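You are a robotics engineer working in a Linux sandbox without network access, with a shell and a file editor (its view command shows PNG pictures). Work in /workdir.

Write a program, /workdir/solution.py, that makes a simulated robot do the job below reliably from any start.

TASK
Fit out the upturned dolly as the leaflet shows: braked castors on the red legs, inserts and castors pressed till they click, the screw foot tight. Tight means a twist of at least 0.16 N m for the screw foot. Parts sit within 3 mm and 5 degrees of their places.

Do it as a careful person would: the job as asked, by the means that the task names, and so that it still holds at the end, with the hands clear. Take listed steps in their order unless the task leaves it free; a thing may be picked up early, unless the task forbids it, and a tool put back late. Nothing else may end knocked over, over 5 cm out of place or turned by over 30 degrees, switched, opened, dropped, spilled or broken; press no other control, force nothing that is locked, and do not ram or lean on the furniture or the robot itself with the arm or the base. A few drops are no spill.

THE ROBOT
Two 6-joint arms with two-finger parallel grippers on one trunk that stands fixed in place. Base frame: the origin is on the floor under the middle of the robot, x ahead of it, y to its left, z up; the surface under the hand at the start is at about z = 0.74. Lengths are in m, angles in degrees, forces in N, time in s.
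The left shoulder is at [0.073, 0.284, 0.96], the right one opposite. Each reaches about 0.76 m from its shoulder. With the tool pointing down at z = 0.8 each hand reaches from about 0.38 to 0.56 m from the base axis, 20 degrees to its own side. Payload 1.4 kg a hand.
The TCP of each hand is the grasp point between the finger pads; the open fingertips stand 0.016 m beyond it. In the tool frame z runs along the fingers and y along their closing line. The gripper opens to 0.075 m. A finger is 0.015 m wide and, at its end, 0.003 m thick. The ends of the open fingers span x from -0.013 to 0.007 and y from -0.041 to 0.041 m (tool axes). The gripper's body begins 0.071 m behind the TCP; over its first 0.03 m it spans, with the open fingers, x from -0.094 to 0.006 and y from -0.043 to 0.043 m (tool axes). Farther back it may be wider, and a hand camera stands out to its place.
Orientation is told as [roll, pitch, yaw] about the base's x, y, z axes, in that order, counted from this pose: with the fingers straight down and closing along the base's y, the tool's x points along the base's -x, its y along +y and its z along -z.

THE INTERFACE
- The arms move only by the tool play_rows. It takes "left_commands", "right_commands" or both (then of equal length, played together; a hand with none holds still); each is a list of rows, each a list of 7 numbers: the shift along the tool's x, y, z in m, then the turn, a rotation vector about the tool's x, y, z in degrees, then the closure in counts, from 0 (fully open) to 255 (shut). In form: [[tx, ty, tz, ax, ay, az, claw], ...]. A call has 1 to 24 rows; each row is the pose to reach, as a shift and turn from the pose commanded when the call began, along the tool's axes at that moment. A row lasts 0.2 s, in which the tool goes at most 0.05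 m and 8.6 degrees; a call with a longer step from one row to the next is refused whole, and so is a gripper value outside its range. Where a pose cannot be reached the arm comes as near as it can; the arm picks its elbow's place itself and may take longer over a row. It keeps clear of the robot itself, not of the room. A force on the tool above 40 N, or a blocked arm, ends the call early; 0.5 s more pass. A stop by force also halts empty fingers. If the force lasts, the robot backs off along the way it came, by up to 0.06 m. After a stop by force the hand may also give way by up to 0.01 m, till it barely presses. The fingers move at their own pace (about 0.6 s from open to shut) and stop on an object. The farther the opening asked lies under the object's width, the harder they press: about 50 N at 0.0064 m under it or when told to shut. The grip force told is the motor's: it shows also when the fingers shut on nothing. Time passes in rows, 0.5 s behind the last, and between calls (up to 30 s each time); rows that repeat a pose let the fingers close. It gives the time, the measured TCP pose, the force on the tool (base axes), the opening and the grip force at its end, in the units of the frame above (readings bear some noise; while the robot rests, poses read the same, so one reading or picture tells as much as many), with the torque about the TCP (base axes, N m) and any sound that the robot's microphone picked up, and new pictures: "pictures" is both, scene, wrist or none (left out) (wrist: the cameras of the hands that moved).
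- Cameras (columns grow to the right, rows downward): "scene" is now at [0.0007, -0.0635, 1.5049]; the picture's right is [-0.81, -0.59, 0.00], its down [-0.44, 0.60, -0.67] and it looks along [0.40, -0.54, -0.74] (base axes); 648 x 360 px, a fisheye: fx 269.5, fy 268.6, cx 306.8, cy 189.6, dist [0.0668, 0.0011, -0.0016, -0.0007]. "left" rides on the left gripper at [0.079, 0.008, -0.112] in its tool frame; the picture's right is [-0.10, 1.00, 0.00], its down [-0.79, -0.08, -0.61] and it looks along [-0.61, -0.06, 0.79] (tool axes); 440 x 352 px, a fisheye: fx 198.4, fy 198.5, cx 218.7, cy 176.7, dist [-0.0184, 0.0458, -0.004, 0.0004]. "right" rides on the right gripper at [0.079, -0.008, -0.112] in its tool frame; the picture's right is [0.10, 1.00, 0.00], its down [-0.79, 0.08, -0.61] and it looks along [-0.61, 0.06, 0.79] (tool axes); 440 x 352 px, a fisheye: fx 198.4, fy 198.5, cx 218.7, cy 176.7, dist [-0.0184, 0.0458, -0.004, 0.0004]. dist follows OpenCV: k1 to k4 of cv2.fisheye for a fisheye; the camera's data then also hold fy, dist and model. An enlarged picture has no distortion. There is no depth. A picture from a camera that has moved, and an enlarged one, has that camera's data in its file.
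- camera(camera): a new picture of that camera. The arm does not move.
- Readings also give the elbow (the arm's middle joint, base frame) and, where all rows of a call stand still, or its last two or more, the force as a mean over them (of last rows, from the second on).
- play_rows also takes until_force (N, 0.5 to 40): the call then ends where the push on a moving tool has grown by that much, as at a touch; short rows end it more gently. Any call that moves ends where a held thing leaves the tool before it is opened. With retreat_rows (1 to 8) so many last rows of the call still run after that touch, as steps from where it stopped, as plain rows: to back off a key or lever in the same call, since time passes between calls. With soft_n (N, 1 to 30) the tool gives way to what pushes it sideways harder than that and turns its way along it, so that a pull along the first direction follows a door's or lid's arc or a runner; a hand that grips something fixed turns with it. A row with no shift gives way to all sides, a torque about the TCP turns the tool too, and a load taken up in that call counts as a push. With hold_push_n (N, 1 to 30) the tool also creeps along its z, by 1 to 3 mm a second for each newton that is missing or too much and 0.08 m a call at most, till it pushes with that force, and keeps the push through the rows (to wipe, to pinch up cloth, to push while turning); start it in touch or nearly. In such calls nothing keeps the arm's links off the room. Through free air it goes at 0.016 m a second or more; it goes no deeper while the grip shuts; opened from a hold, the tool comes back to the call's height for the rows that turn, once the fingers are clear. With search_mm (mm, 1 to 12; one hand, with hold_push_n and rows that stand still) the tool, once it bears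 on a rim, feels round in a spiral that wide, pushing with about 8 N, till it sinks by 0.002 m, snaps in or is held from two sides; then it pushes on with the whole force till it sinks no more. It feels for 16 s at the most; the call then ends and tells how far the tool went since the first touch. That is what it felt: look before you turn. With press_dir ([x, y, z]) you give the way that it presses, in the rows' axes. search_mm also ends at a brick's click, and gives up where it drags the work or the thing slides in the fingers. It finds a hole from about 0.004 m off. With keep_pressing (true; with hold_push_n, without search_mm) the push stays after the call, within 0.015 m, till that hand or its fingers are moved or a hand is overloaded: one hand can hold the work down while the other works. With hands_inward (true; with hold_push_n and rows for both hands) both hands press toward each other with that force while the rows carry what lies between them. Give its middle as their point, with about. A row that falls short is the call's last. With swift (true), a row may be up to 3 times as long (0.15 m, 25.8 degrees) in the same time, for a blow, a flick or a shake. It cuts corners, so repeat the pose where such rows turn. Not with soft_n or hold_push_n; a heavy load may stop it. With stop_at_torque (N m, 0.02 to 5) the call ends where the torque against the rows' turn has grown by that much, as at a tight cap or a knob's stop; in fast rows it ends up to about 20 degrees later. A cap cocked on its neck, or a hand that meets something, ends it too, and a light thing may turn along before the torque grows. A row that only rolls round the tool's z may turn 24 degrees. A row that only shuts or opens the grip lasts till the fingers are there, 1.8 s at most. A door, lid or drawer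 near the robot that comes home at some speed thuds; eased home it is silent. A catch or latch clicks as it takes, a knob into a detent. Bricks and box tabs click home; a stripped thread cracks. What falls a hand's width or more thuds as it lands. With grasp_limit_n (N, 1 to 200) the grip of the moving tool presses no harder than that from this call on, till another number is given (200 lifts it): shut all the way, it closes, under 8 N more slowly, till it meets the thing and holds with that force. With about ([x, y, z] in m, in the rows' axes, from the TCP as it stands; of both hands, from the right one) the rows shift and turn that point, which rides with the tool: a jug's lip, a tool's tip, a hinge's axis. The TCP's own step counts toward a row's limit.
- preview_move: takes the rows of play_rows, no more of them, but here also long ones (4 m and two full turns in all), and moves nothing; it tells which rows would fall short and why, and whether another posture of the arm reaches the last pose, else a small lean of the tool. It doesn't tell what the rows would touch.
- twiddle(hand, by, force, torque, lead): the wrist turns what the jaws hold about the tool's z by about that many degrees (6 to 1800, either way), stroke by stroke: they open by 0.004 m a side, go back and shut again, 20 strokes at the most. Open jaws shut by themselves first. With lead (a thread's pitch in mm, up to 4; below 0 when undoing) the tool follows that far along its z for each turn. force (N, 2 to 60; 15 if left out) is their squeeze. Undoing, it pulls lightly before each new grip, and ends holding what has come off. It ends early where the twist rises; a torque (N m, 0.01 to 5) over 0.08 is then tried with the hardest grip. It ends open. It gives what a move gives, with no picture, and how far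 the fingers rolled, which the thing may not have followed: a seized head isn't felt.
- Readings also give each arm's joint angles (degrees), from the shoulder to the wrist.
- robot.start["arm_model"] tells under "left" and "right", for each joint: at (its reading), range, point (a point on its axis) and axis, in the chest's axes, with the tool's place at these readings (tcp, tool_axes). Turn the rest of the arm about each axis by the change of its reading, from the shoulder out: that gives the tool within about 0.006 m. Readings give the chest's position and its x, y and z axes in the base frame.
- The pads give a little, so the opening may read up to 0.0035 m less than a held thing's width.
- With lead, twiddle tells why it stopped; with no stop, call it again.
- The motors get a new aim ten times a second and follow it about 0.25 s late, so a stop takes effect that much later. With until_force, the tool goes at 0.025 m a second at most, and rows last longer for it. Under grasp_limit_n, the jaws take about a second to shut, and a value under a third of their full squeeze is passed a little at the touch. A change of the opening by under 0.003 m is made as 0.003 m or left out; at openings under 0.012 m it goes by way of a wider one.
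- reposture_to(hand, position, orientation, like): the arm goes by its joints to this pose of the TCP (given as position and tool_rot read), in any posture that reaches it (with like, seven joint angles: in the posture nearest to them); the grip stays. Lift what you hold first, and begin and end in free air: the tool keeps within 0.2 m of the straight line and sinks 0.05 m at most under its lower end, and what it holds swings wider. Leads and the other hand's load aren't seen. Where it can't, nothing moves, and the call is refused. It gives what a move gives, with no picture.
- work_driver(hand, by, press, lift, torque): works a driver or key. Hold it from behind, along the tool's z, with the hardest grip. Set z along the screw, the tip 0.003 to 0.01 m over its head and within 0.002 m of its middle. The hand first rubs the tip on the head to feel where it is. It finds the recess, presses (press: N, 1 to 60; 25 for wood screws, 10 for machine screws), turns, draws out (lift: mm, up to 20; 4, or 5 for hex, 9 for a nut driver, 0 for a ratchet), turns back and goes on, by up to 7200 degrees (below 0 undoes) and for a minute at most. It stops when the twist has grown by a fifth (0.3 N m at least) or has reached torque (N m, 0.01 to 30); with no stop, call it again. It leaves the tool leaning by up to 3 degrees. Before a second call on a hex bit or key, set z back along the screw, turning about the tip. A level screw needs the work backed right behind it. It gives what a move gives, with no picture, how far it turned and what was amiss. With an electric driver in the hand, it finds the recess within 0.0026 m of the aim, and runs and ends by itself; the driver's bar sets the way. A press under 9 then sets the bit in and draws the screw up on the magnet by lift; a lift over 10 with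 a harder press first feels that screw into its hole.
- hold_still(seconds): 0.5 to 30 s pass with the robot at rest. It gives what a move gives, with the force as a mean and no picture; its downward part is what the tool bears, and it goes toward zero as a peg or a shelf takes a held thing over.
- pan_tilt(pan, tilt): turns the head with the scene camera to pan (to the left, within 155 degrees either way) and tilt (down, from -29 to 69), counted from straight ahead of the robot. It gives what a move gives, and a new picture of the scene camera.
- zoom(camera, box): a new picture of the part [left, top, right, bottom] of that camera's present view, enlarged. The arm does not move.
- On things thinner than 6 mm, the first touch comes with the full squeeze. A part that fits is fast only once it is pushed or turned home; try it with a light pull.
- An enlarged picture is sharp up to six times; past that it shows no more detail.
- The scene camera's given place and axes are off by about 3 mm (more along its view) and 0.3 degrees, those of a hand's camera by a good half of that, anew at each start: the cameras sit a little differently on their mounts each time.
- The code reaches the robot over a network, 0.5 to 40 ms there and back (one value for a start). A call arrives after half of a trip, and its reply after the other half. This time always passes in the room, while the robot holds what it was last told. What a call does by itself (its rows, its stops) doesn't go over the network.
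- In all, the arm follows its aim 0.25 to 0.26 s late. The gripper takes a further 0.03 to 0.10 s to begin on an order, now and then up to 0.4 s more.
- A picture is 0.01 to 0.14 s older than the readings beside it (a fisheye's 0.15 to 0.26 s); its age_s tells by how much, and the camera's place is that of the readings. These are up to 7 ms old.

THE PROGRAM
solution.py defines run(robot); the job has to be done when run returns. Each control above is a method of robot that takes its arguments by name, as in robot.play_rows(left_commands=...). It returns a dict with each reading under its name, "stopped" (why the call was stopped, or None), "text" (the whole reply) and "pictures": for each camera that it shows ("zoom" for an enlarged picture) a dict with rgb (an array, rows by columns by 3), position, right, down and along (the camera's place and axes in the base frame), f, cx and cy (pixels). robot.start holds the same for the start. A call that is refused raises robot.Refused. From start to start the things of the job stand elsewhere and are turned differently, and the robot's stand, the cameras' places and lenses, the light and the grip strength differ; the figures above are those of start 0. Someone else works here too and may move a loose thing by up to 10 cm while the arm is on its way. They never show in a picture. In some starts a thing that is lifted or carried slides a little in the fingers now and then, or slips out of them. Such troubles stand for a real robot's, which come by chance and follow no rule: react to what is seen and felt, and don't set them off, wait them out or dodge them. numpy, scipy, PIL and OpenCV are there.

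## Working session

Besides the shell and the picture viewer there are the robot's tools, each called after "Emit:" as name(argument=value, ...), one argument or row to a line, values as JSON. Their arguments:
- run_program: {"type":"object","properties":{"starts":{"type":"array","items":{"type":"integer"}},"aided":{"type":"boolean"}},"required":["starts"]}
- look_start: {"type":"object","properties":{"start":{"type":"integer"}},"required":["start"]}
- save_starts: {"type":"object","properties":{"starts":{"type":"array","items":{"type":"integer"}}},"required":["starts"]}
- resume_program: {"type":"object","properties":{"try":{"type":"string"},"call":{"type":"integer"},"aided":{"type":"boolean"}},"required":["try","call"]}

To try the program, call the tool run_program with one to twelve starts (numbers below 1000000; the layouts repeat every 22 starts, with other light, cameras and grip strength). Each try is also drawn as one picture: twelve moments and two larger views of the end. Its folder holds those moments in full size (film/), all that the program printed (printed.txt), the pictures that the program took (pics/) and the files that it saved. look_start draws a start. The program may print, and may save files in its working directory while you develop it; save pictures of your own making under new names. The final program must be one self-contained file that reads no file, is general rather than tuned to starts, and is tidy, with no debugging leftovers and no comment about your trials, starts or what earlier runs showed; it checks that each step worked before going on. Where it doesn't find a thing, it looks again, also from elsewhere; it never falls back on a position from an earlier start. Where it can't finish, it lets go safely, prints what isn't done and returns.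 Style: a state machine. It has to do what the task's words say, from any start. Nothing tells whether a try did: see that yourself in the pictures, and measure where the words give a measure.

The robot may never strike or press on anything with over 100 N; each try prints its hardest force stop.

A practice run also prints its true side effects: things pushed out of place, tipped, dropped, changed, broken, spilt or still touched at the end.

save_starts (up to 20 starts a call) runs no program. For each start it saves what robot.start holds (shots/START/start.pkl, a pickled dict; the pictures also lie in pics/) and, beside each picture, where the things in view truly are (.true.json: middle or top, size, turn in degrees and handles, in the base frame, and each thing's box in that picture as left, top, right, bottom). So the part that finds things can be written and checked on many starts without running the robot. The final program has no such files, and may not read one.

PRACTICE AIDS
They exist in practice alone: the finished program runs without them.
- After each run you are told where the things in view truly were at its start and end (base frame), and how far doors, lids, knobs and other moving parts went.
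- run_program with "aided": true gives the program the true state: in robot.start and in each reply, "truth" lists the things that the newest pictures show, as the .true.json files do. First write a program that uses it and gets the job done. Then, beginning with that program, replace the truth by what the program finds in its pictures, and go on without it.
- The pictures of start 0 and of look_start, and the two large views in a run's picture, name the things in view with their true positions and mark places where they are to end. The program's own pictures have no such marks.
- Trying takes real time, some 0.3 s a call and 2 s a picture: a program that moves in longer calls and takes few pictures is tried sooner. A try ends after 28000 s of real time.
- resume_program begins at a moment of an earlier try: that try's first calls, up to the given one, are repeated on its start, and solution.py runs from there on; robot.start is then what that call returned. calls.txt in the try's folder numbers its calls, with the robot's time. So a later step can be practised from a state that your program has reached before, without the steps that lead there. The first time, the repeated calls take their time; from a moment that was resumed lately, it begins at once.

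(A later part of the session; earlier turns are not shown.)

```bash
cd /workdir; cat src/d_things.py; cat src/e_space.py
```

```text
# ---------------------------------------------------------------- the things of the job (sizes in mm)
# A part's origin is where it bears on its seat, and it goes in along its -z.

I = np.eye(4)
RAIL_END, RAIL_Y, LEG_X, LEG_TOP, BOSS_TOP, TUBE = 160, 90, 122, 65, 55, 12.5
RACK_TOP, RACK_SLOTS = 30, (-124, -62, 0, 62, 124)
UPWARD = np.array([0.02 * Z, 0.04 * Z])
AXLE = shift(0.0143, 0, 0.042) @ turn(X, 90)    # a castor's wheel


def at(x=0.0, y=0.0, z=0.0):
    return shift(x * MM, y * MM, z * MM)


def sections(*rows):
    """Sections of a body from rows of (z, half width, corner radius), or of (z, radius) where it is round."""
    return [tuple(np.array(v) * MM for v in (row[0], row[1], row[-1])) for row in rows]


def box(x, y, z, T=I):
    """A box for the collision checks, from its extents: its pose and half sizes."""
    low, high = np.array([x, y, z], float).T
    return T @ at(*(low + high) / 2), (high - low) / 2 * MM


def dolly_shape():
    shape, tube = Shape(3 * MM, gloss=0.55), (TUBE, 3.6)
    for sy in (-1, 1):
        shape.body(at(0, sy * RAIL_Y, TUBE) @ turn(Y, 90), sections((-RAIL_END, *tube), (RAIL_END, *tube)), "blue",
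                   ends=(False, False))
        for sx in (-1, 1):
            end = at(sx * RAIL_END, sy * RAIL_Y, TUBE) @ turn(Y, 90 * sx)
            shape.mouth(end, 10.5 * MM, 0.8 * MM, "light", "light")
            points, normals, tangents = section(TUBE * MM, 3.5 * MM, shape.spacing)
            shape.edge(end, points, tangents, normals, Z, 0, None, "blue")
            top = normals @ end[2, :3] > 0.9
            shape.edge(end, points[top], tangents[top], normals[top], Z, 0, "blue")
            leg = at(sx * LEG_X, sy * RAIL_Y)
            shape.body(leg, sections((2 * TUBE, TUBE, 2.3), (LEG_TOP, TUBE, 2.3)), "red" if sx > 0 else "blue",
                       ends=(False, True))
            shape.mouth(leg @ at(z=LEG_TOP), 10.5 * MM, 0.8 * MM, "light", "light")
    for x in (-75, 0, 75):
        shape.body(at(x, 0, TUBE) @ turn(X, 90), sections((-74.5, *tube), (74.5, *tube)), "blue", ends=(False, False))
    shape.body(I, sections((2 * TUBE, 10.5), (BOSS_TOP, 10.5)), "light", ends=(False, True))
    return shape.mouth(at(z=BOSS_TOP), 5 * MM, 5 * MM, "light", "light")


def buffer_shape():
    shape = Shape(1 * MM)
    shape.body(I, sections((-14, 8.6, 2), (-10, 10.4, 2), (0, 10.4, 2)), "black", ends=(True, False))
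    return shape.body(I, sections((0, 12.45, 1.5), (13.5, 12.45, 1.5), (16, 9.85, 1.5)), "black")


def foot_shape():
    shape = Shape(1.5 * MM)
    shape.body(I, sections((-20, 4), (-18, 5), (0, 5)), "steel", ends=(True, False))
    shape.body(I, sections((0, 8.2), (6, 8.2)), "steel")
    shape.body(I, sections((6, 5), (54, 5)), "steel", ends=(False, False))
    shape.solids.append(Solid(prism(sections((54.3, 19.2), (65.7, 19.2)))))
    angle = np.arange(96)[:, None] * np.pi / 48
    lobes = (20 + 0.75 * np.cos(8 * angle)) * (X * np.cos(angle) + Y * np.sin(angle)) * MM
    tangents = unit(np.roll(lobes, -1, 0) - np.roll(lobes, 1, 0))
    shape.edge(at(z=66), lobes, tangents, Z, np.cross(tangents, Z), 0, "black", "light")
    shape.edge(at(z=54), lobes, tangents, np.cross(tangents, Z), -Z, 0, "black")
    return shape


def ring_shape():
    shape = Shape(1.5 * MM)
    shape.body(I, sections((0, 25), (3, 28), (13, 28), (16, 25)), "yellow", creases={2: "light"},
               hole=sections((-1, 13.85, 1), (17, 13.85, 1)))
    for face in (at(z=14.4), at(z=1.6) @ turn(X, 180)):
        shape.mouth(face, 13.15 * MM, 2.2 * MM, "yellow", "light", flare=1)
    return shape


def insert_shape():
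    shape = Shape(1 * MM)
    shape.body(I, sections((-21, 9.1, 1), (-19, 10.3, 1), (0, 10.3, 1)), "white", ends=(True, False))
    shape.body(I, sections((0, 12.5, 1.9), (10, 12.5, 1.9), (11, 11.5, 1.9)), "white",
               hole=sections((-1, 6.5), (13, 6.5)))
    return shape.mouth(at(z=9.3), 5.7 * MM, 5.7 * MM, "light", "light", flare=1)


def wheel_shape(T):
    shape = Shape(1.5 * MM).body(T, sections((-9, 22), (-6, 25), (6, 25), (9, 22)), "grey")
    for side in (0, 180):
        shape.body(T @ turn(X, side), sections((8, 15.2), (9.3, 15.2)), "light", ends=(False, True),
                   creases={1: "light"})
    return shape


def castor_shape(braked):
    shape = wheel_shape(AXLE)
    shape.body(I, sections((-22, 4), (-20, 5), (0, 5)), "steel", ends=(True, False))
    shape.body(I, sections((0, 18), (10, 18), (12, 16)), "steel", creases={1: "steel", 2: "steel"})
    fork = np.array([(-16, 11), (17, 11), (23.8, 42), (19.3, 49.2), (9.3, 49.2), (4.8, 42)]) * MM
    for y in (13, -11.3):
        shape.plate(at(y=y) @ turn(X, 90), fork, 1.7 * MM, "steel")
    if braked:
        shape.body(at(45.5, 0, 17) @ turn(Y, 77), sections((-28, (2, 10.5), 1), (0, (2, 10.5), 1)), "red",
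                   ends=(False, True))
    return shape


def finger_shape():
    """The outlines of the wide open fingers, in the tool's frame."""
    shape = Shape(1.5 * MM)
    outer = np.array([(7, 41.05, 14), (7, 43.15, 2), (7, 45.25, -10), (7, 53.55, -30)])
    inner = np.array([(6, 36.95, 15), (-8, 38.15, 15), (-20, 38.45, 2), (-34, 39.65, -12), (-50, 40.95, -28)])
    tip = np.array([(7, 38, 16.6), (7, 40.5, 16.6)])
    for side in (-1, 1):
        for line, faces in ((outer, (X, side * Y)), (inner, (-side * Y, unit(Z - X / 2))), (tip, (X, Z))):
            points = line * (1, side, 1) * MM
                shape.line(I, a, b, *faces, 0, "black")
    return shape


def pinch(T, tilt):
    """The tool's pose with its pads on T's z axis, leaning by tilt, and its lowest corner at T's level."""
    leaning = turn(Y, -tilt) @ pose(axes=FLIPPED) @ at(z=-12)
    corners = carry(leaning, np.array([(7, 0, 16), (-8, 0, 16)]) * MM)
    return T @ shift(z=-corners[:, 2].min()) @ leaning


def upright_grips(level, yaws, tilts, width, T=I):
    """Grips as (pose of the tool in the part's frame, width between the pads)."""
    return [(T @ pinch(at(z=level) @ turn(Z, yaw), tilt), width) for yaw in yaws for tilt in tilts]


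def edge_grips(behind, width):
    """Grips on a lying buffer with the fingers' straight edge so far behind its shoulder."""
    grips = []
    for side, tilt in itertools.product(SQUARE, (-20, -10, 0, 10, 20, 30, 40)):
        grip = pinch(at(z=-9 + max(tilt, 0) / 4), tilt)
        (x0, _, z0), (x1, _, z1) = carry(grip, np.array([(7, 0, 16), (7, 0, -20)]) * MM)
        edge = min(x0, np.interp(TUBE * MM, (z0, z1), (x0, x1)))
        grips.append((turn(Z, side) @ turn(Y, -90) @ shift(behind * MM - edge) @ grip, width))
    return grips


def turning_grips():
    """Grips on a lying buffer from every side, by which it can be laid down anew."""
    return [grip for side in SQUARE for x, yaws, width in ((6, (0,), 25), (8, (180,), 25), (1, (90, 270), 30))
            for grip in upright_grips(-8, yaws, (0, 15, 30, 40, 47), width, turn(Z, side) @ turn(Y, -90) @ at(x))]


def castor_grips():
    """Across the tread of a standing castor; across it or end to end if it lies flat; by the hub if it is on edge."""
    grips = upright_grips(31, (90, 270), (-15, 0, 15, 30, 45), 50, at(14.3))
    for roll in (90, -90):
        flat = turn(X, roll)
        grips += upright_grips(-7, (roll,), (-30, -15, 0, 15, 30, 45), 50, at(14.3, 0, 42) @ flat)
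        grips += upright_grips(-7, (-roll,), (15, 30, 36, 42), 50, at(14.3, 0, 42) @ flat)
        grips += upright_grips(-7, (0,), (0, 15, 30, 45), 67, at(15, 0, 33.5) @ flat)
        grips += upright_grips(-7, (180,), (30, 40), 67, at(17, 0, 33.5) @ flat)
    for angle in (-135, -90, -60, -45, 45, 60, 90):
        grips += upright_grips(-6, (0, 180), (0,), 28, at(14.3, 0, 42) @ turn(Y, angle))
    return grips


class Kind:
    """A sort of thing: its looks, its bulk, and for a part how it lies, is held and goes in.

    Pokes are like grips, with the fingertips behind the part to push it home. A part that stands in the rack has a
    head: the kind and pose of its wheel or knob, by which it is found if it has fallen."""

    def __init__(self, name, shape, colour, boxes, rests=(I,), turns=(0,), grips=(), pokes=(), depth=0, squeeze=200,
                 nudge=10, soft=False, clicks=False, likeness=0.7, solidity=0.0, head=None):
        self.name, self.shape, self.colour, self.boxes, self.rests = name, shape, colour, boxes, rests
        self.turns = np.array([turn(Z, angle) for angle in turns])
        self.grips, self.widths = np.array([g[0] for g in grips]), np.array([g[1] for g in grips]) * MM
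        self.pokes, self.poke_widths = np.array([g[0] for g in pokes]), np.array([g[1] for g in pokes]) * MM
        self.depth, self.squeeze, self.soft, self.clicks, self.likeness = depth * MM, squeeze, soft, clicks, likeness
        self.nudge, self.solidity, self.head = nudge, solidity, head
        grid = np.array(list(itertools.product((-1, 0, 1), repeat=3)))
        self.points = np.vstack([carry(T, half * grid) for T, half in boxes])
        self.middle = (self.points.min(0) + self.points.max(0)) / 2
        self.radius = np.linalg.norm(self.points - self.middle, axis=1).max()

    def balls(self, T=I):
        return np.pad(carry(T, self.points), ((0, 0), (0, 1)))


def castor_kind(name, braked):
    boxes = [box((-5, 5), (-5, 5), (-22, 0)), box((-18, 18), (-18, 18), (0, 12)), box((-13, 24), (-15, 15), (12, 49)),
             box((-10, 39), (-9, 9), (32, 52)), box((-3, 31), (-9, 9), (20, 66))]
    return Kind(name, castor_shape(braked), "grey", boxes + [box((18, 46), (-11, 11), (9, 19))] * braked,
                rests=[at(z=18.5) @ turn(Y, 6.3) @ turn(X, roll) for roll in (94.6, -94.6)], grips=castor_grips(),
                pokes=upright_grips(66.5, (0, 180), (0,), 4, at(14.3)), depth=22, clicks=True, likeness=0.58,
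                head=(WHEEL, AXLE))


SQUARE = (0, 90, 180, 270)
WIDE = (-TUBE, TUBE)
DOLLY = Kind("dolly", dolly_shape(), "blue",
             [box((-RAIL_END, RAIL_END), WIDE, (0, 25), at(y=y)) for y in (-RAIL_Y, RAIL_Y)]
             + [box(WIDE, (-RAIL_Y, RAIL_Y), (0, 25), at(x)) for x in (-75, 0, 75)]
             + [box(WIDE, WIDE, (0, LEG_TOP), at(x, y)) for x in (-LEG_X, LEG_X) for y in (-RAIL_Y, RAIL_Y)]
             + [box((-11, 11), (-11, 11), (0, BOSS_TOP))],
             grips=[g for x in (-75, 75) for g in upright_grips(7, (90, 270), (0,), 25, at(x))], likeness=0.55)
RACK = Kind("rack", Shape(4 * MM).body(I, sections((0, (33, 153), 0.5), (RACK_TOP, (33, 153), 0.5)), "wood"), "wood",
            [box((-33, 33), (-153, 153), (0, RACK_TOP))], turns=(0, 180), likeness=0.33)
SHEET = np.array([(0, -210), (297, -210), (297, 210), (0, 210)]) * MM
LEAFLET = Kind("leaflet", Shape(8 * MM).plate(turn(Y, -60), SHEET, 0.5 * MM, "paper"), "white",
               [box((0, 297), (-210, 210), (-30, 2), turn(Y, -60))], likeness=0.55)
BUFFER = Kind("end buffer", buffer_shape(), "black", [box(WIDE, WIDE, (0, 16)), box((-10, 10), (-10, 10), (-14, 0))],
              rests=[at(z=TUBE) @ turn(Y, 90), at(z=16) @ turn(Y, 180), at(z=14)], turns=SQUARE,
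              grips=edge_grips(2.5, 25) + turning_grips(), pokes=edge_grips(16, 13), depth=14, squeeze=20, nudge=4.5,
              soft=True, solidity=0.75)
KNOB = Kind("knob", Shape(1.5 * MM).body(I, sections((-6, 20), (6, 20)), "black"), "black",
            [box((-19, 19), (-19, 19), (-6, 6))])
WHEEL = Kind("wheel", wheel_shape(I), "grey", [box((-22, 22), (-22, 22), (-9, 9))])
FOOT = Kind("screw foot", foot_shape(), "black",
            [box((-5, 5), (-5, 5), (-20, 0)), box((-8, 8), (-8, 8), (0, 54)), box((-19, 19), (-19, 19), (54, 66))],
            rests=[at(z=8.6) @ turn(Y, 78.2), at(z=66) @ turn(Y, 180)], turns=range(0, 360, 45),
            grips=upright_grips(50, range(0, 360, 45), (0,), 42)
            + [grip for side in range(0, 360, 45) for grip in
               upright_grips(-8, (0, 180), range(-30, 46, 15), 42, at(z=60) @ turn(Z, side) @ turn(Y, -78.2))],
            depth=20, squeeze=20, likeness=0.5, solidity=0.4, head=(KNOB, at(z=60)))
RING = Kind("bumper ring", ring_shape(), "yellow",
            [box((-26, 26), (-11, 11), (0, 16), turn(Z, angle)) for angle in (0, 45, 90, 135)], turns=SQUARE,
            grips=upright_grips(3, range(0, 360, 15), (0, 15, 30, 40), 56),
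            pokes=upright_grips(16, SQUARE, (0,), 36), depth=40, squeeze=16, nudge=7, soft=True, solidity=0.6)
INSERT = Kind("leg insert", insert_shape(), "white", [box(WIDE, WIDE, (0, 11)), box((-10, 10), (-10, 10), (-21, 0))],
              rests=[at(z=21), at(z=12.4) @ turn(Y, 83.5), at(z=11) @ turn(Y, 180)], turns=SQUARE,
              grips=upright_grips(4.5, SQUARE, (-15, 0, 15, 30, 45), 25)
              + upright_grips(-9, SQUARE, (45,), 25, turn(X, 180)),
              pokes=upright_grips(11, SQUARE, (0,), 15), depth=21, clicks=True, solidity=0.25)
PLAIN, BRAKED = castor_kind("plain castor", False), castor_kind("braked castor", True)
PARTS = (FOOT, PLAIN, BRAKED, RING, INSERT, BUFFER)
FINGERS = finger_shape()


class Thing:
    """A thing on the table; a part that has been fitted has a seat. It is sure once the hand's camera has seen it."""

    def __init__(self, kind, T):
        self.kind, self.T, self.seat, self.sure = kind, T, None, False
        self.propped, self.way = False, UPWARD    # whether it lies otherwise than on the table, and how it comes free
        self.tries = []                           # closing lines of the grips that have not lifted it

    def middle(self):
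        return carry(self.T, self.kind.middle)

    def solids(self):
        return [solid.moved(self.T, 1.5 * MM) for solid in self.kind.shape.solids]


class Seat:
    """A place on the dolly that takes a part; one that has no name is only a stand for it."""

    def __init__(self, kind, T, where=None):
        self.kind, self.T, self.where = kind, T, where
        self.part, self.fast, self.done = None, False, False    # fast: the part has clicked or is tight


def leaflet_steps():
    """The seats in the dolly's frame (red legs toward +x), step by step as the leaflet shows them."""
    corners = [(sx, sy, f"{'red' if sx > 0 else 'blue'} corner {k + 1}") for sx in (-1, 1)
               for k, sy in enumerate((-1, 1))]

    def on_legs(kind, z, ends=(-1, 1)):
        return [Seat(kind, at(sx * LEG_X, sy * RAIL_Y, z), where) for sx, sy, where in corners if sx in ends]

    def in_rails(end):
        return [Seat(BUFFER, at(sx * RAIL_END, sy * RAIL_Y, TUBE) @ turn(Y, 90 * sx), where)
                for sx, sy, where in corners if sx == end]

    return [in_rails(1), in_rails(-1), [Seat(FOOT, at(z=BOSS_TOP), "middle boss")], on_legs(RING, 2 * TUBE),
            on_legs(INSERT, LEG_TOP), on_legs(PLAIN, LEG_TOP + 11, (-1,)), on_legs(BRAKED, LEG_TOP + 11, (1,))]


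# ---------------------------------------------------------------- room for the hand

FINGER_SECTIONS = np.array([(16, -8, 3), (-12, -34, 8), (-30, -52, 16), (-52, -94, 25), (-74, -94, 29)], float)
HAND_BALLS = np.array(list(itertools.product(np.linspace(-92, 5, 6), np.linspace(-46, 46, 5), (-62, -96), (2,)))
                      + [(-44, 0, z, 34) for z in (-120, -160, -200, -240)]
                      + [(79, -8, -112, 26), (40, -4, -120, 22)]) * MM
TRUNK = Kind("trunk", None, None,
             [box((-200, 163), (-440, 440), (-300, -100)), box((-10, 128), (-360, -240), (-100, 90))])


@functools.lru_cache(None)
def hand_balls(opening):
    """Centres and radii of balls that cover the hand, in the tool's frame."""
    points = []
    for z in (16, 9, 0, -10, -20, -31, -42, -52, -63, -74):
        back, thickness = (np.interp(-z, -FINGER_SECTIONS[:, 0], FINGER_SECTIONS[:, k]) for k in (1, 2))
        splay = (16 - z) * 0.06
        points += [(x, side * (opening / MM / 2 + y), z, 0) for x in np.linspace(back, 7, int(-back / 14) + 3)
                   for side in (-1, 1) for y in (splay, thickness)]
    return np.r_[np.array(points) * MM, HAND_BALLS]


def hand_solids(T, opening):
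    """What the hand hides from a camera."""
    parts = [[(x, side * (opening / MM / 2 + y), z) for z, back, thickness in rows for x in (back, 7)
              for y in (0, thickness)] for side in (-1, 1) for rows in (FINGER_SECTIONS[:2], FINGER_SECTIONS[1:])]
    parts += [list(itertools.product((-94, 7), (-48, 48), (-98, -60))),
              list(itertools.product((-75, -13), (-31, 31), (-220, -90)))]
    return [Solid(np.array(corners) * MM, grow=1.2 * MM).moved(T) for corners in parts]


class Space:
    """The boxes that the hand has to keep clear of."""

    def __init__(self, things, table=True):
        boxes = [(thing.T @ T, half) for thing in things for T, half in thing.kind.boxes]
        self.boxes = [(inverse(T).astype(np.float32), half.astype(np.float32)) for T, half in boxes]
        self.middles = np.array([T[:3, 3] for T, _ in boxes]).reshape(-1, 3)
        self.extents = np.array([np.abs(T[:3, :3]) @ half for T, half in boxes]).reshape(-1, 3)
        self.floor = TABLE if table else 0.0

    def clearance(self, poses, balls, most=0.02):
        """For each pose, the least distance from the boxes and the table of balls that ride with it."""
        points = (balls[:, :3] @ np.swapaxes(poses[:, :3, :3], 1, 2) + poses[:, None, :3, 3]).astype(np.float32)
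        low, high = (points - balls[:, 3:]).min(1)[:, None], (points + balls[:, 3:]).max(1)[:, None]
        least = np.minimum(low[:, 0, 2] - self.floor, most)
        close = (np.abs((low + high) / 2 - self.middles) - (high - low) / 2 - self.extents).max(-1) < most
        for k in np.flatnonzero(close.any(0)):
            (back, half), near = self.boxes[k], close[:, k]
            beyond = np.abs(carry(back, points[near])) - half
            outside = np.maximum(beyond, 0)
            distance = np.sqrt(dot(outside, outside)) + np.minimum(beyond.max(-1), 0) - balls[:, 3]
            least[near] = np.minimum(least[near], distance.min(1))
        return least


class Bench:
    """What is known to stand on the table, and the seats on the dolly."""

    def __init__(self, chest):
        self.trunk, self.dolly, self.things = Thing(TRUNK, chest), None, []
        self.steps = leaflet_steps()

    def seats(self):
        return [seat for step in self.steps for seat in step]

    def of(self, kind):
        return [thing for thing in self.things if thing.kind is kind]

    def loose(self, *kinds):
        return [thing for thing in self.things if thing.kind in (kinds or PARTS) and thing.seat is None]

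    def forget(self, things):
        gone = list(things)
        self.things = [thing for thing in self.things if thing not in gone]

    def work(self):
        """The dolly with the parts that it has so far."""
        return [self.dolly] + [thing for thing in self.things if thing.seat is not None]

    def move_dolly(self, T):
        change = T @ inverse(self.dolly.T)
        for thing in self.work():
            thing.T = T if thing is self.dolly else change @ thing.T

    def solids(self, *but):
        return [solid for thing in self.things if thing not in but for solid in thing.solids()]

    def space(self, *but, table=True):
        return Space([thing for thing in self.things + [self.trunk] if thing not in but], table)
```

```bash
cd /workdir; cat src/i_eyes.py; cat src/f_find.py
```

```text
# ---------------------------------------------------------------- keeping track with the cameras

class Eyes:
    """Keeps the bench and the hand's calibration in step with what the cameras show."""

    def __init__(self, hand, bench):
        self.hand, self.bench, self.model = hand, bench, hand.model
        self.upset = set()    # kinds of which a part has gone astray and may have toppled

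    def blockers(self, *but):
        held = [] if self.hand.part in (None, *but) else self.hand.load().solids()
        return self.hand.solids() + held + self.bench.solids(*but)

    def missing(self, kind):
        """How many parts of a kind are not surely accounted for."""
        known = sum(thing.kind is kind and thing.sure for thing in self.bench.things + [self.hand.part] if thing)
        return sum(seat.kind is kind for seat in self.bench.seats()) - known

    def any_missing(self):
        return any(self.missing(kind) for kind in PARTS)

    def scene_views(self, pan, tilt):
        """The head camera's whole picture, and enlargements along the table."""
        robot = self.hand.robot
        picture = self.hand.arm.note(robot.pan_tilt(pan=pan, tilt=tilt))["pictures"]["scene"]
        zooms = [zoom_on(robot, "scene", picture, camera_pose(picture), np.array([0.42, y, TABLE]), 0.27)
                 for y in (-0.38, -0.06, -0.68)]
        return [View(each) for each in [picture] + zooms]

    def find_fixtures(self, views):
        """Finds the dolly, the leaflet and the rack; one that is known is corrected if it has clearly been moved."""
        bench = self.bench
        for kind, order in ((DOLLY, (1, 0)), (LEAFLET, (0,)), (RACK, (2, 0))):
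            known = bench.of(kind)
            blockers = self.blockers(*bench.work() if known and kind is DOLLY else known)
            found = next((thing for k in order for thing in search(kind, views[k], blockers, 1)), None)
            if found and not known:
                bench.things.append(found)
                if kind is DOLLY:
                    bench.dolly = found
                    self.model.put_dolly(found.T, 0, 0)
            elif found and np.linalg.norm(found.middle() - known[0].middle()) > 0.02:
                if kind is DOLLY:
                    self.model.put_dolly(pose(self.model.base()[:3, 3] - self.hand.arm.base[:3, 3]) @ found.T, 8, 1)
                    bench.move_dolly(self.model.dolly())
                else:
                    known[0].T = found.T

    def find_parts(self, view, sure):
        """Adds the missing parts that a view shows."""
        for rack in self.bench.of(RACK):
            if any(self.missing(kind) for kind in (FOOT, PLAIN, BRAKED)):
                self.add(search_rack(rack, view, self.blockers(rack)), sure)
        for kind in PARTS:
            upset = sure and kind in self.upset
            if self.missing(kind) and (upset or not kind.head):
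                self.add(search(kind, view, self.blockers(), self.missing(kind), upset), sure)

    def add(self, parts, sure):
        for part in parts:
            if self.missing(part.kind):
                part.sure = sure
                self.bench.things.append(part)
        self.bench.forget(part for part in self.bench.loose() if not part.sure and not self.missing(part.kind))

    def in_sight(self, thing, view):
        """Whether a view would show most of a thing's outline."""
        middle = thing.middle()
        if (middle - view.camera[:3, 3]) @ view.camera[:3, 2] < 0.05 or not view.shows(view.pixels(middle), 25):
            return False
        whole, seen = (len(thing.kind.shape.outline(thing.T, view, others)[0]) for others in ([], self.blockers(thing)))
        return seen > 0.7 * whole

    def relocate(self, thing, view, reach):
        """The fit of a thing within reach mm of where it is thought to be, or None."""
        kind, blockers = thing.kind, self.blockers(thing)
        fit = locate(kind, spun(thing), view, blockers, reach, thing.propped)
        if thing.propped and kind.head:
            fit = fullest([fit, locate_by_head(kind, [(thing.T @ kind.head[1])[:3, 3]], view, blockers)])
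        if fit is not None:
            fit.T = nearest_turn(kind, fit.T, thing.T)
        return fit

    def trim(self, thing, view):
        """Corrects the pose of a thing that is known to within a few millimetres; tells whether that worked."""
        prior = belief(3, 4) if thing.propped else lying_belief(thing.T, 3, 1.2, 0.5, 4)
        fit = fit_shape(thing.kind.shape, thing.T, [view], prior, (4, 2, 1, 0.6), self.blockers(thing))
        if fit.good(thing.kind.likeness - 0.1):
            thing.T = fit.T
        return thing.T is fit.T

    def refresh(self, view):
        """Corrects the places of the things in a view, forgets the parts that are gone and looks for the missing."""
        for part in self.bench.loose():
            if self.in_sight(part, view):
                fit = self.relocate(part, view, 15)
                if fit and fit.good(part.kind.likeness):
                    part.T, part.sure = levelled(view, fit.T, part.T[2, 3]), True
                elif fit is None and np.linalg.norm(part.middle() - view.camera[:3, 3]) < 0.36:
                    self.bench.forget([part])
                    self.upset.update([part.kind] if part.sure else [])
        self.find_parts(view, True)

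    def find_dolly(self, view, q=None):
        """Fits the dolly in a view of the hand's camera and learns from it; gives the pose that this view shows."""
        model, dolly = self.model, self.bench.dolly
        q = self.hand.arm.q if q is None else q
        guess, view = model.dolly(), view.taken_from(model.camera(q))
        blockers = self.blockers(dolly) if q is self.hand.arm.q else hand_solids(model.tool(q), OPENING)
        model.put_dolly(guess, 0.25, 0.08)
        fit = fit_shape(DOLLY.shape, guess, [view], model.dolly_belief(q) / 9, (4, 2, 1, 0.6), blockers)
        if fit.expected < 30:
            return guess
        if not fit.good(0.62, 20):
            pushed = np.linalg.inv(belief((8, 8, 1), (0.1, 0.1, 3)))
            prior = np.linalg.inv(np.linalg.inv(model.dolly_belief(q) / 9) + pushed)
            start = slide_to_match(DOLLY.shape, guess, view, blockers, 25, 3)[1]
            fit = max(fit, fit_shape(DOLLY.shape, guess, [view], prior, (8, 5, 3, 2, 1, 0.6), blockers, start),
                      key=lambda other: other.share)
            if not fit.good(0.5, 25):
                raise Astray("the dolly is not where it was")
        seen = inverse(view.camera) @ fit.T
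        if model.surprise(q, seen, fit.information) > 40:
            model.put_dolly(guess, 6, 2)
        model.learn(q, seen, fit.information)
        self.bench.move_dolly(model.dolly())
        return model.camera(q) @ seen

    def find_load(self, view):
        """Measures how the part sits between the fingers; where the picture is unclear, the last measure stays."""
        hand = self.hand
        view, shape, guess = view.taken_from(self.model.camera()), hand.load_shape(), hand.load().T
        blockers = self.blockers(hand.part)
        fit, looser = (fit_shape(shape, guess, [view], belief(2.5, degrees), (4, 3, 2, 1, 0.6, 0.5), blockers)
                       for degrees in (0.7 if hand.part.kind is BUFFER else 2, 5))
        fit = looser if looser.worth() > 1.1 * fit.worth() else fit
        if not fit.good(hand.part.kind.likeness + 0.08):
            for tilt in range(-40, 41, 10):
                leaning = hand.tool() @ at(z=8) @ turn(Y, tilt) @ at(z=-8) @ hand.hold
                start = slide_to_match(shape, leaning, view, blockers, 10, 1)[1]
                other = fit_shape(shape, leaning, [view], belief(4, 6), (4, 3, 2, 1, 0.6, 0.5), blockers, start)
                between = abs((inverse(hand.tool()) @ other.T)[1, 3] - hand.hold[1, 3]) < 0.004
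                if between and other.good(hand.part.kind.likeness) and other.worth() > 1.08 * fit.worth():
                    fit = other
        if fit.good(0.5):
            hand.hold = inverse(hand.tool()) @ fit.T

    def seated(self, seat, view):
        """The pose of a seat's part in the frame of the seat, or None if it does not show there."""
        part, kind = seat.part, seat.kind
        dolly = self.find_dolly(view)
        view, home, blockers = view.taken_from(self.model.camera()), dolly @ seat.T, self.blockers(part)
        now = dolly @ inverse(self.bench.dolly.T) @ part.T
        guesses = [now @ turn(Z, yaw) for yaw in (0, 15, 30)] if kind is FOOT else [now]
        prior = belief((1, 1, 2), (1, 1, 0.7) if kind in (BUFFER, INSERT) else (2, 2, 8))
        fits = [fit_shape(kind.shape, T, [view], prior, (3, 2, 1, 0.6), blockers) for T in guesses]
        if not any(fit.good(0.66) for fit in fits):
            fits += [fit_shape(kind.shape, home @ shift(z=out), [view], belief(3, 8), (5, 3, 2, 1, 0.6), blockers)
                     for out in np.arange(0, kind.depth + 0.004, 0.004)]
        if not any(fit.good(0.66) for fit in fits):
            for side, tilt in itertools.product(range(0, 360, 45), (12, 25)):
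                cocked = home @ shift(z=kind.depth - 0.004) @ turn(Z, side) @ turn(X, tilt) @ turn(Z, -side)
                start = slide_to_match(kind.shape, cocked, view, blockers, 10, 1.5)[1]
                fits.append(fit_shape(kind.shape, cocked, [view], belief(5, 10), (5, 3, 2, 1, 0.6), blockers, start))
        fit = max(fits, key=lambda other: other.share * min(other.found, 40))
        return nearest_turn(kind, inverse(home) @ fit.T, I) if fit.good(0.5, 20) else None

    def viewpoint_for(self, thing):
        """Another pose of the hand, from which the camera sees the most of a part, with the dolly round it."""
        poses = self.hand.viewpoints(thing.middle(), 0.11, self.bench.space())[:40]
        poses = [T for T in poses if apart(T, self.hand.tool())[1] > 15 or apart(T, self.hand.tool())[0] > 0.03]
        lens, others = View(self.hand.robot.start["pictures"]["right"]), self.bench.solids(thing)
        shown = [len(thing.kind.shape.outline(thing.T, lens.taken_from(T @ self.model.mount()), others)[0]) - k / 2
                 for k, T in enumerate(poses)]
        if not shown:
            raise Trouble(f"no free place to look at the {thing.kind.name} from")
        return poses[np.argmax(shown)]


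# ---------------------------------------------------------------- finding things

CELL = 0.003
GROUND = np.stack(np.meshgrid(np.arange(0.12, 0.85, CELL), np.arange(-0.95, 0.25, CELL), TABLE), -1)[:, :, 0]

# Tests on the logarithms of red, green and blue, taken against the table's.
COLOURS = {"blue": lambda r, g, b: b - r > 0.75,
           "yellow": lambda r, g, b: (g - b > 0.55) & (g > -0.5),
           "black": lambda r, g, b: (r < -0.75) & (g < -0.55) & (b - r < 0.75),
           "white": lambda r, g, b: (b > 0.3) & (g > 0.1),
           "grey": lambda r, g, b: (b - r > 0.28) & (b - r < 0.75) & (g > -0.7) & (g < 0.2),
           "wood": lambda r, g, b: (r - b > 0.12) & (g < -0.15) & (r - g < 0.5)}


def hidden(view, points, blockers, depth=1.2):
    """Which points have a blocker before them, or behind them within so many times their distance."""
    eye = view.camera[:3, 3]
    return np.any([solid.first_hit(eye, points - eye) < depth for solid in blockers] + [np.zeros(len(points))], axis=0)


def table_tone(view, blockers):
    """The logarithms of the table's colour in a view, or None if too little of it shows."""
    bare = GROUND[::3, ::3].reshape(-1, 3)
    bare = bare[view.shows(view.pixels(bare)) & (np.abs(bare[:, :2] - (0.4, -0.38)) < (0.2, 0.45)).all(1)]
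    bare = bare[~hidden(view, bare, blockers)]
    return np.median(np.log(view.sample(view.pixels(bare)[None], 1.0)[0] + 6), axis=0) if len(bare) > 30 else None


def coloured(kind, view, pixels, tone):
    return COLOURS[kind.colour](*np.moveaxis(np.log(view.sample(pixels, 1.0) + 6) - tone, -1, 0)) & view.shows(pixels)


def convincing(kind, fit, view, tone):
    """Whether a fit has found most of a part's whole outline, with the part's colour inside it."""
    _, pixels, normals, _ = kind.shape.outline(fit.T, view, [])
    filled = coloured(kind, view, (pixels - 3 * normals)[None], tone).mean()
    needed = max(0.45 * len(pixels), 95) if kind is FOOT else np.clip(0.66 * len(pixels), 75, 200)
    return fit.found > needed and filled >= kind.solidity


def colour_spots(kind, view, blockers, tone, upset):
    """Places where a patch of the kind's colour and size lies, the likeliest first; if upset, also on other things."""
    points = GROUND + Z * carry(kind.rests[0], kind.middle)[2]
    mask = coloured(kind, view, view.pixels(points), tone)
    mask[mask] = ~hidden(view, points[mask], blockers, 0.8 if upset else 1.2)
    size = 0.45 * (kind.head[0] if kind.head else kind).radius / CELL
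    inner, outer = (cv2.GaussianBlur(mask.astype(np.float32), (0, 0), size * k, borderType=cv2.BORDER_CONSTANT)
                    for k in (1, 2))
    worth = inner - outer
    peaks = (worth == maximum_filter(worth, int(3 * size))) & (worth > 0.04)
    if upset:
        steps = np.int32([3 * size * turn(Z, angle)[:2, 0] for angle in range(0, 360, 45)])
        worth = inner - np.max([np.roll(inner, step, (0, 1)) for step in steps], axis=0)
    return points[peaks][np.argsort(-worth[peaks])]


def lying_belief(T, across, height, tilt, spin):
    """Information on the pose T of a thing that lies on the table, in the thing's own axes."""
    axes = np.kron(np.eye(2), T[:3, :3])
    return axes.T @ belief((across, across, height), (tilt, tilt, spin)) @ axes


def poses_about(kind, rest, place):
    """The ways a thing of that kind can lie in one of its rests with its middle over a place."""
    period, middle = 360 // len(kind.turns) if abs(rest[2, 2]) > 0.99 else 360, carry(rest, kind.middle)
    return [shift(place[0], place[1], TABLE) @ turn(Z, yaw) @ shift(-middle[0], -middle[1]) @ rest
            for yaw in range(0, period, 15 if kind.radius < 0.1 else 6)]


def propped_poses(kind, view, place):
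    """Poses of a part that leans on something or lies on top of it, with its middle in line with a place."""
    poses = []
    leanings = [(0, 0.027), (15, 0.02), (25, 0), (48, 0)] + [(70, 0), (90, 0), (80, 0.03)] * (kind is RING)
    spins = range(0, 90 if kind is RING else 360, 30)
    for tilt, above in leanings:
        for yaw, spin in itertools.product(range(0, 360, 30) if tilt else (0,), spins):
            T = turn(Z, yaw) @ turn(Y, tilt) @ turn(Z, spin) @ kind.rests[0]
            middle = carry(T, kind.middle)
            height = TABLE + above + middle[2] - carry(T, kind.points)[:, 2].min()
            poses.append(pose(view.at_height(view.pixels(place), height) - middle) @ T)
    return poses


def spun(thing):
    """A thing's pose, turned about the upright through its middle in all the ways that look different."""
    period = 360 // len(thing.kind.turns) if abs(thing.T[2, 2]) > 0.9 else 360
    return [pose(thing.middle()) @ turn(Z, yaw) @ pose(-thing.middle()) @ thing.T for yaw in range(0, period, 15)]


def levelled(view, T, height):
    """The pose moved along the line of sight to a known height."""
    return pose(view.at_height(view.pixels(T[:3, 3]), height), T[:3, :3])


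def nearest_turn(kind, T, like):
    return min(T @ kind.turns, key=lambda other: apart(other, like)[1])


def fullest(fits):
    """The fit that has found the most of its outline, in number and in share."""
    return max(filter(None, fits), key=lambda fit: fit.found * fit.share, default=None)


def locate(kind, guesses, view, blockers, reach, propped=False):
    """The best fit of a thing within reach mm of one of the guessed poses; None if nothing like it is there."""
    slack = kind.radius / MM * (7 if kind.radius < 0.1 else 3) * DEG
    slid = []
    for T in guesses:
        score, swung = slide_to_match(kind.shape, T, view, blockers, reach, slack / 2)
        before, after = carry(T, kind.middle), carry(swung, kind.middle)
        slid.append((score, pose(view.at_height(view.pixels(after), before[2]) - before) @ T))
    slid.sort(key=lambda entry: -entry[0])
    reaches = [r for r in (16, 10, 6, 4) if r < 2 * slack] + [3, 2, 1.2, 0.8]
    height, tilt = (12, 10) if propped else (0.8 * slack, 0.1 * slack)
    fits = [fit_shape(kind.shape, T, [view], lying_belief(T, reach, height, tilt, 15), reaches, blockers)
            for score, T in slid[:12 if propped else 4] if score > max(0.25, 0.8 * slid[0][0])]
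    fits = [fit for fit in fits if fit.good(0.33)]
    return fullest(fits) if propped and (kind.head or kind in (WHEEL, KNOB)) else max(fits, key=Fit.worth, default=None)


def locate_by_head(kind, places, view, blockers):
    """The best fit of a part whose head is near one of the places, however it lies; None if there is none."""
    head, T = kind.head
    guesses = [pose(place) @ turn(Z, yaw) @ turn(Y, tilt) for place in places for tilt in range(0, 91, 18)
               for yaw in np.arange(0, 360 if tilt < 90 else 180, 18 / max(np.sin(tilt * DEG), 0.05))]
    fit = locate(head, guesses, view, blockers, 16, True)
    if fit is None or not fit.good(0.5, 65):
        return None
    sight = unit(carry(inverse(fit.T), view.camera[:3, 3]))
    free = [fit.T @ turn(sight, mirror) @ turn(X, side) @ turn(Z, spin) @ inverse(T) for mirror in (0, 180)
            for side in (0, 180) for spin in range(0, 360 // len(kind.turns), 12)]
    level = [pose(fit.T[:3, 3]) @ turn(Z, yaw) @ pose(axes=rest[:3, :3]) @ pose(-T[:3, 3])
             for rest in (I, *kind.rests) for yaw in range(0, 360, 15)]
    possible = [[T for T in guesses if carry(T, kind.points)[:, 2].min() > TABLE - 0.02] for guesses in (free, level)]
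    fit, last = fullest(locate(kind, guesses, view, blockers, 4, True) for guesses in possible), None
    while fit is not last and fit.good(0.4, 70):
        middle, last = carry(fit.T, kind.middle), fit
        deeper = [pose(unit(middle - view.camera[:3, 3]) * k * MM) @ fit.T for k in (-25, -12, 12, 25, 40)]
        turned = [pose(middle) @ turn(axis, k) @ pose(-middle) @ fit.T for axis in (X, Y, Z) for k in (-15, 15)]
        fit = fullest([fit] + [locate(kind, guesses, view, blockers, 6, True) for guesses in (deeper, turned)])
    return fit


def recognise(kind, view, place, blockers, tone, upset):
    """The thing of that kind at a spot of its colour, or None; one that is upset may lie in any way."""
    reach, fits = min(0.55 * kind.radius / MM, 70), []
    if kind.head:
        places = [view.at_height(view.pixels(place), TABLE + height) for height in (0.015, 0.04, 0.07, 0.1)]
        fits.append((locate_by_head(kind, places, view, blockers), None))
    else:
        fits += [(locate(kind, poses_about(kind, rest, place), view, blockers, reach), rest)
                 for rest in (kind.rests if upset else kind.rests[:1])]
        if upset:
            fits.append((locate(kind, propped_poses(kind, view, place), view, blockers, reach, True), None))
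    fits = [(fit, rest) for fit, rest in fits
            if fit and fit.good(kind.likeness) and (kind not in PARTS or convincing(kind, fit, view, tone))]
    if not fits:
        return None
    fit, rest = max(fits, key=lambda entry: entry[0].share - 0.08 * (entry[1] is None))
    thing = Thing(kind, fit.T if rest is None else levelled(view, fit.T, TABLE + rest[2, 3]))
    thing.propped = rest is None
    return None if kind is PLAIN and castor_sort(fit.T, view, blockers) is BRAKED else thing


def search(kind, view, blockers, count, upset=False):
    """Up to count things of a kind that lie on the table and are not among the blockers."""
    found, tone = [], table_tone(view, blockers)
    if tone is None:
        return found
    for place in colour_spots(kind, view, blockers, tone, upset)[:count + 5]:
        others = [solid for thing in found for solid in thing.solids()]
        if len(found) < count and not hidden(view, place[None], others)[0]:
            thing = recognise(kind, view, place, list(blockers) + others, tone, upset)
            found += [thing] if thing else []
    return found


def search_rack(rack, view, blockers):
    """The castors and the foot that stand in the rack's holes."""
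    found = []
    for y in RACK_SLOTS:
        slot = rack.T @ at(0, y, RACK_TOP)
        if any(solid.distance(carry(slot, Z * 0.02)) < 0.01 for solid in blockers):
            continue
        fits = [(locate(kind, [slot @ turn(Z, yaw) for yaw in yaws], view, blockers, 8), kind)
                for kind, yaws in ((PLAIN, range(0, 360, 15)), (FOOT, (0, 15, 30)))]
        fits = [(fit.share, fit.T, kind) for fit, kind in fits if fit and fit.good(kind.likeness)]
        if fits:
            _, T, kind = max(fits, key=lambda entry: entry[0])
            kind = castor_sort(T, view, blockers) if kind is PLAIN else kind
            if kind is not None:
                found.append(Thing(kind, levelled(view, T, slot[2, 3] + (2 * MM if kind is FOOT else 0))))
    return found


def castor_sort(T, view, blockers):
    """Braked or plain, by the red pedal; None if the pedal's place does not show."""
    points = carry(T, np.array(list(itertools.product((28, 32, 36, 40, 44), (-9, -6, -3, 0, 3, 6, 9), (16,)))) * MM)
    points = points[~hidden(view, points, list(blockers) + Thing(PLAIN, T).solids(), 1.0)]
    if len(points) < 4:
        return None
    red, green, _ = np.log(view.sample(view.pixels(points)[None], 0.6)[0] + 6).T
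    return BRAKED if np.mean(red - green > 0.6) > 0.25 else PLAIN
```

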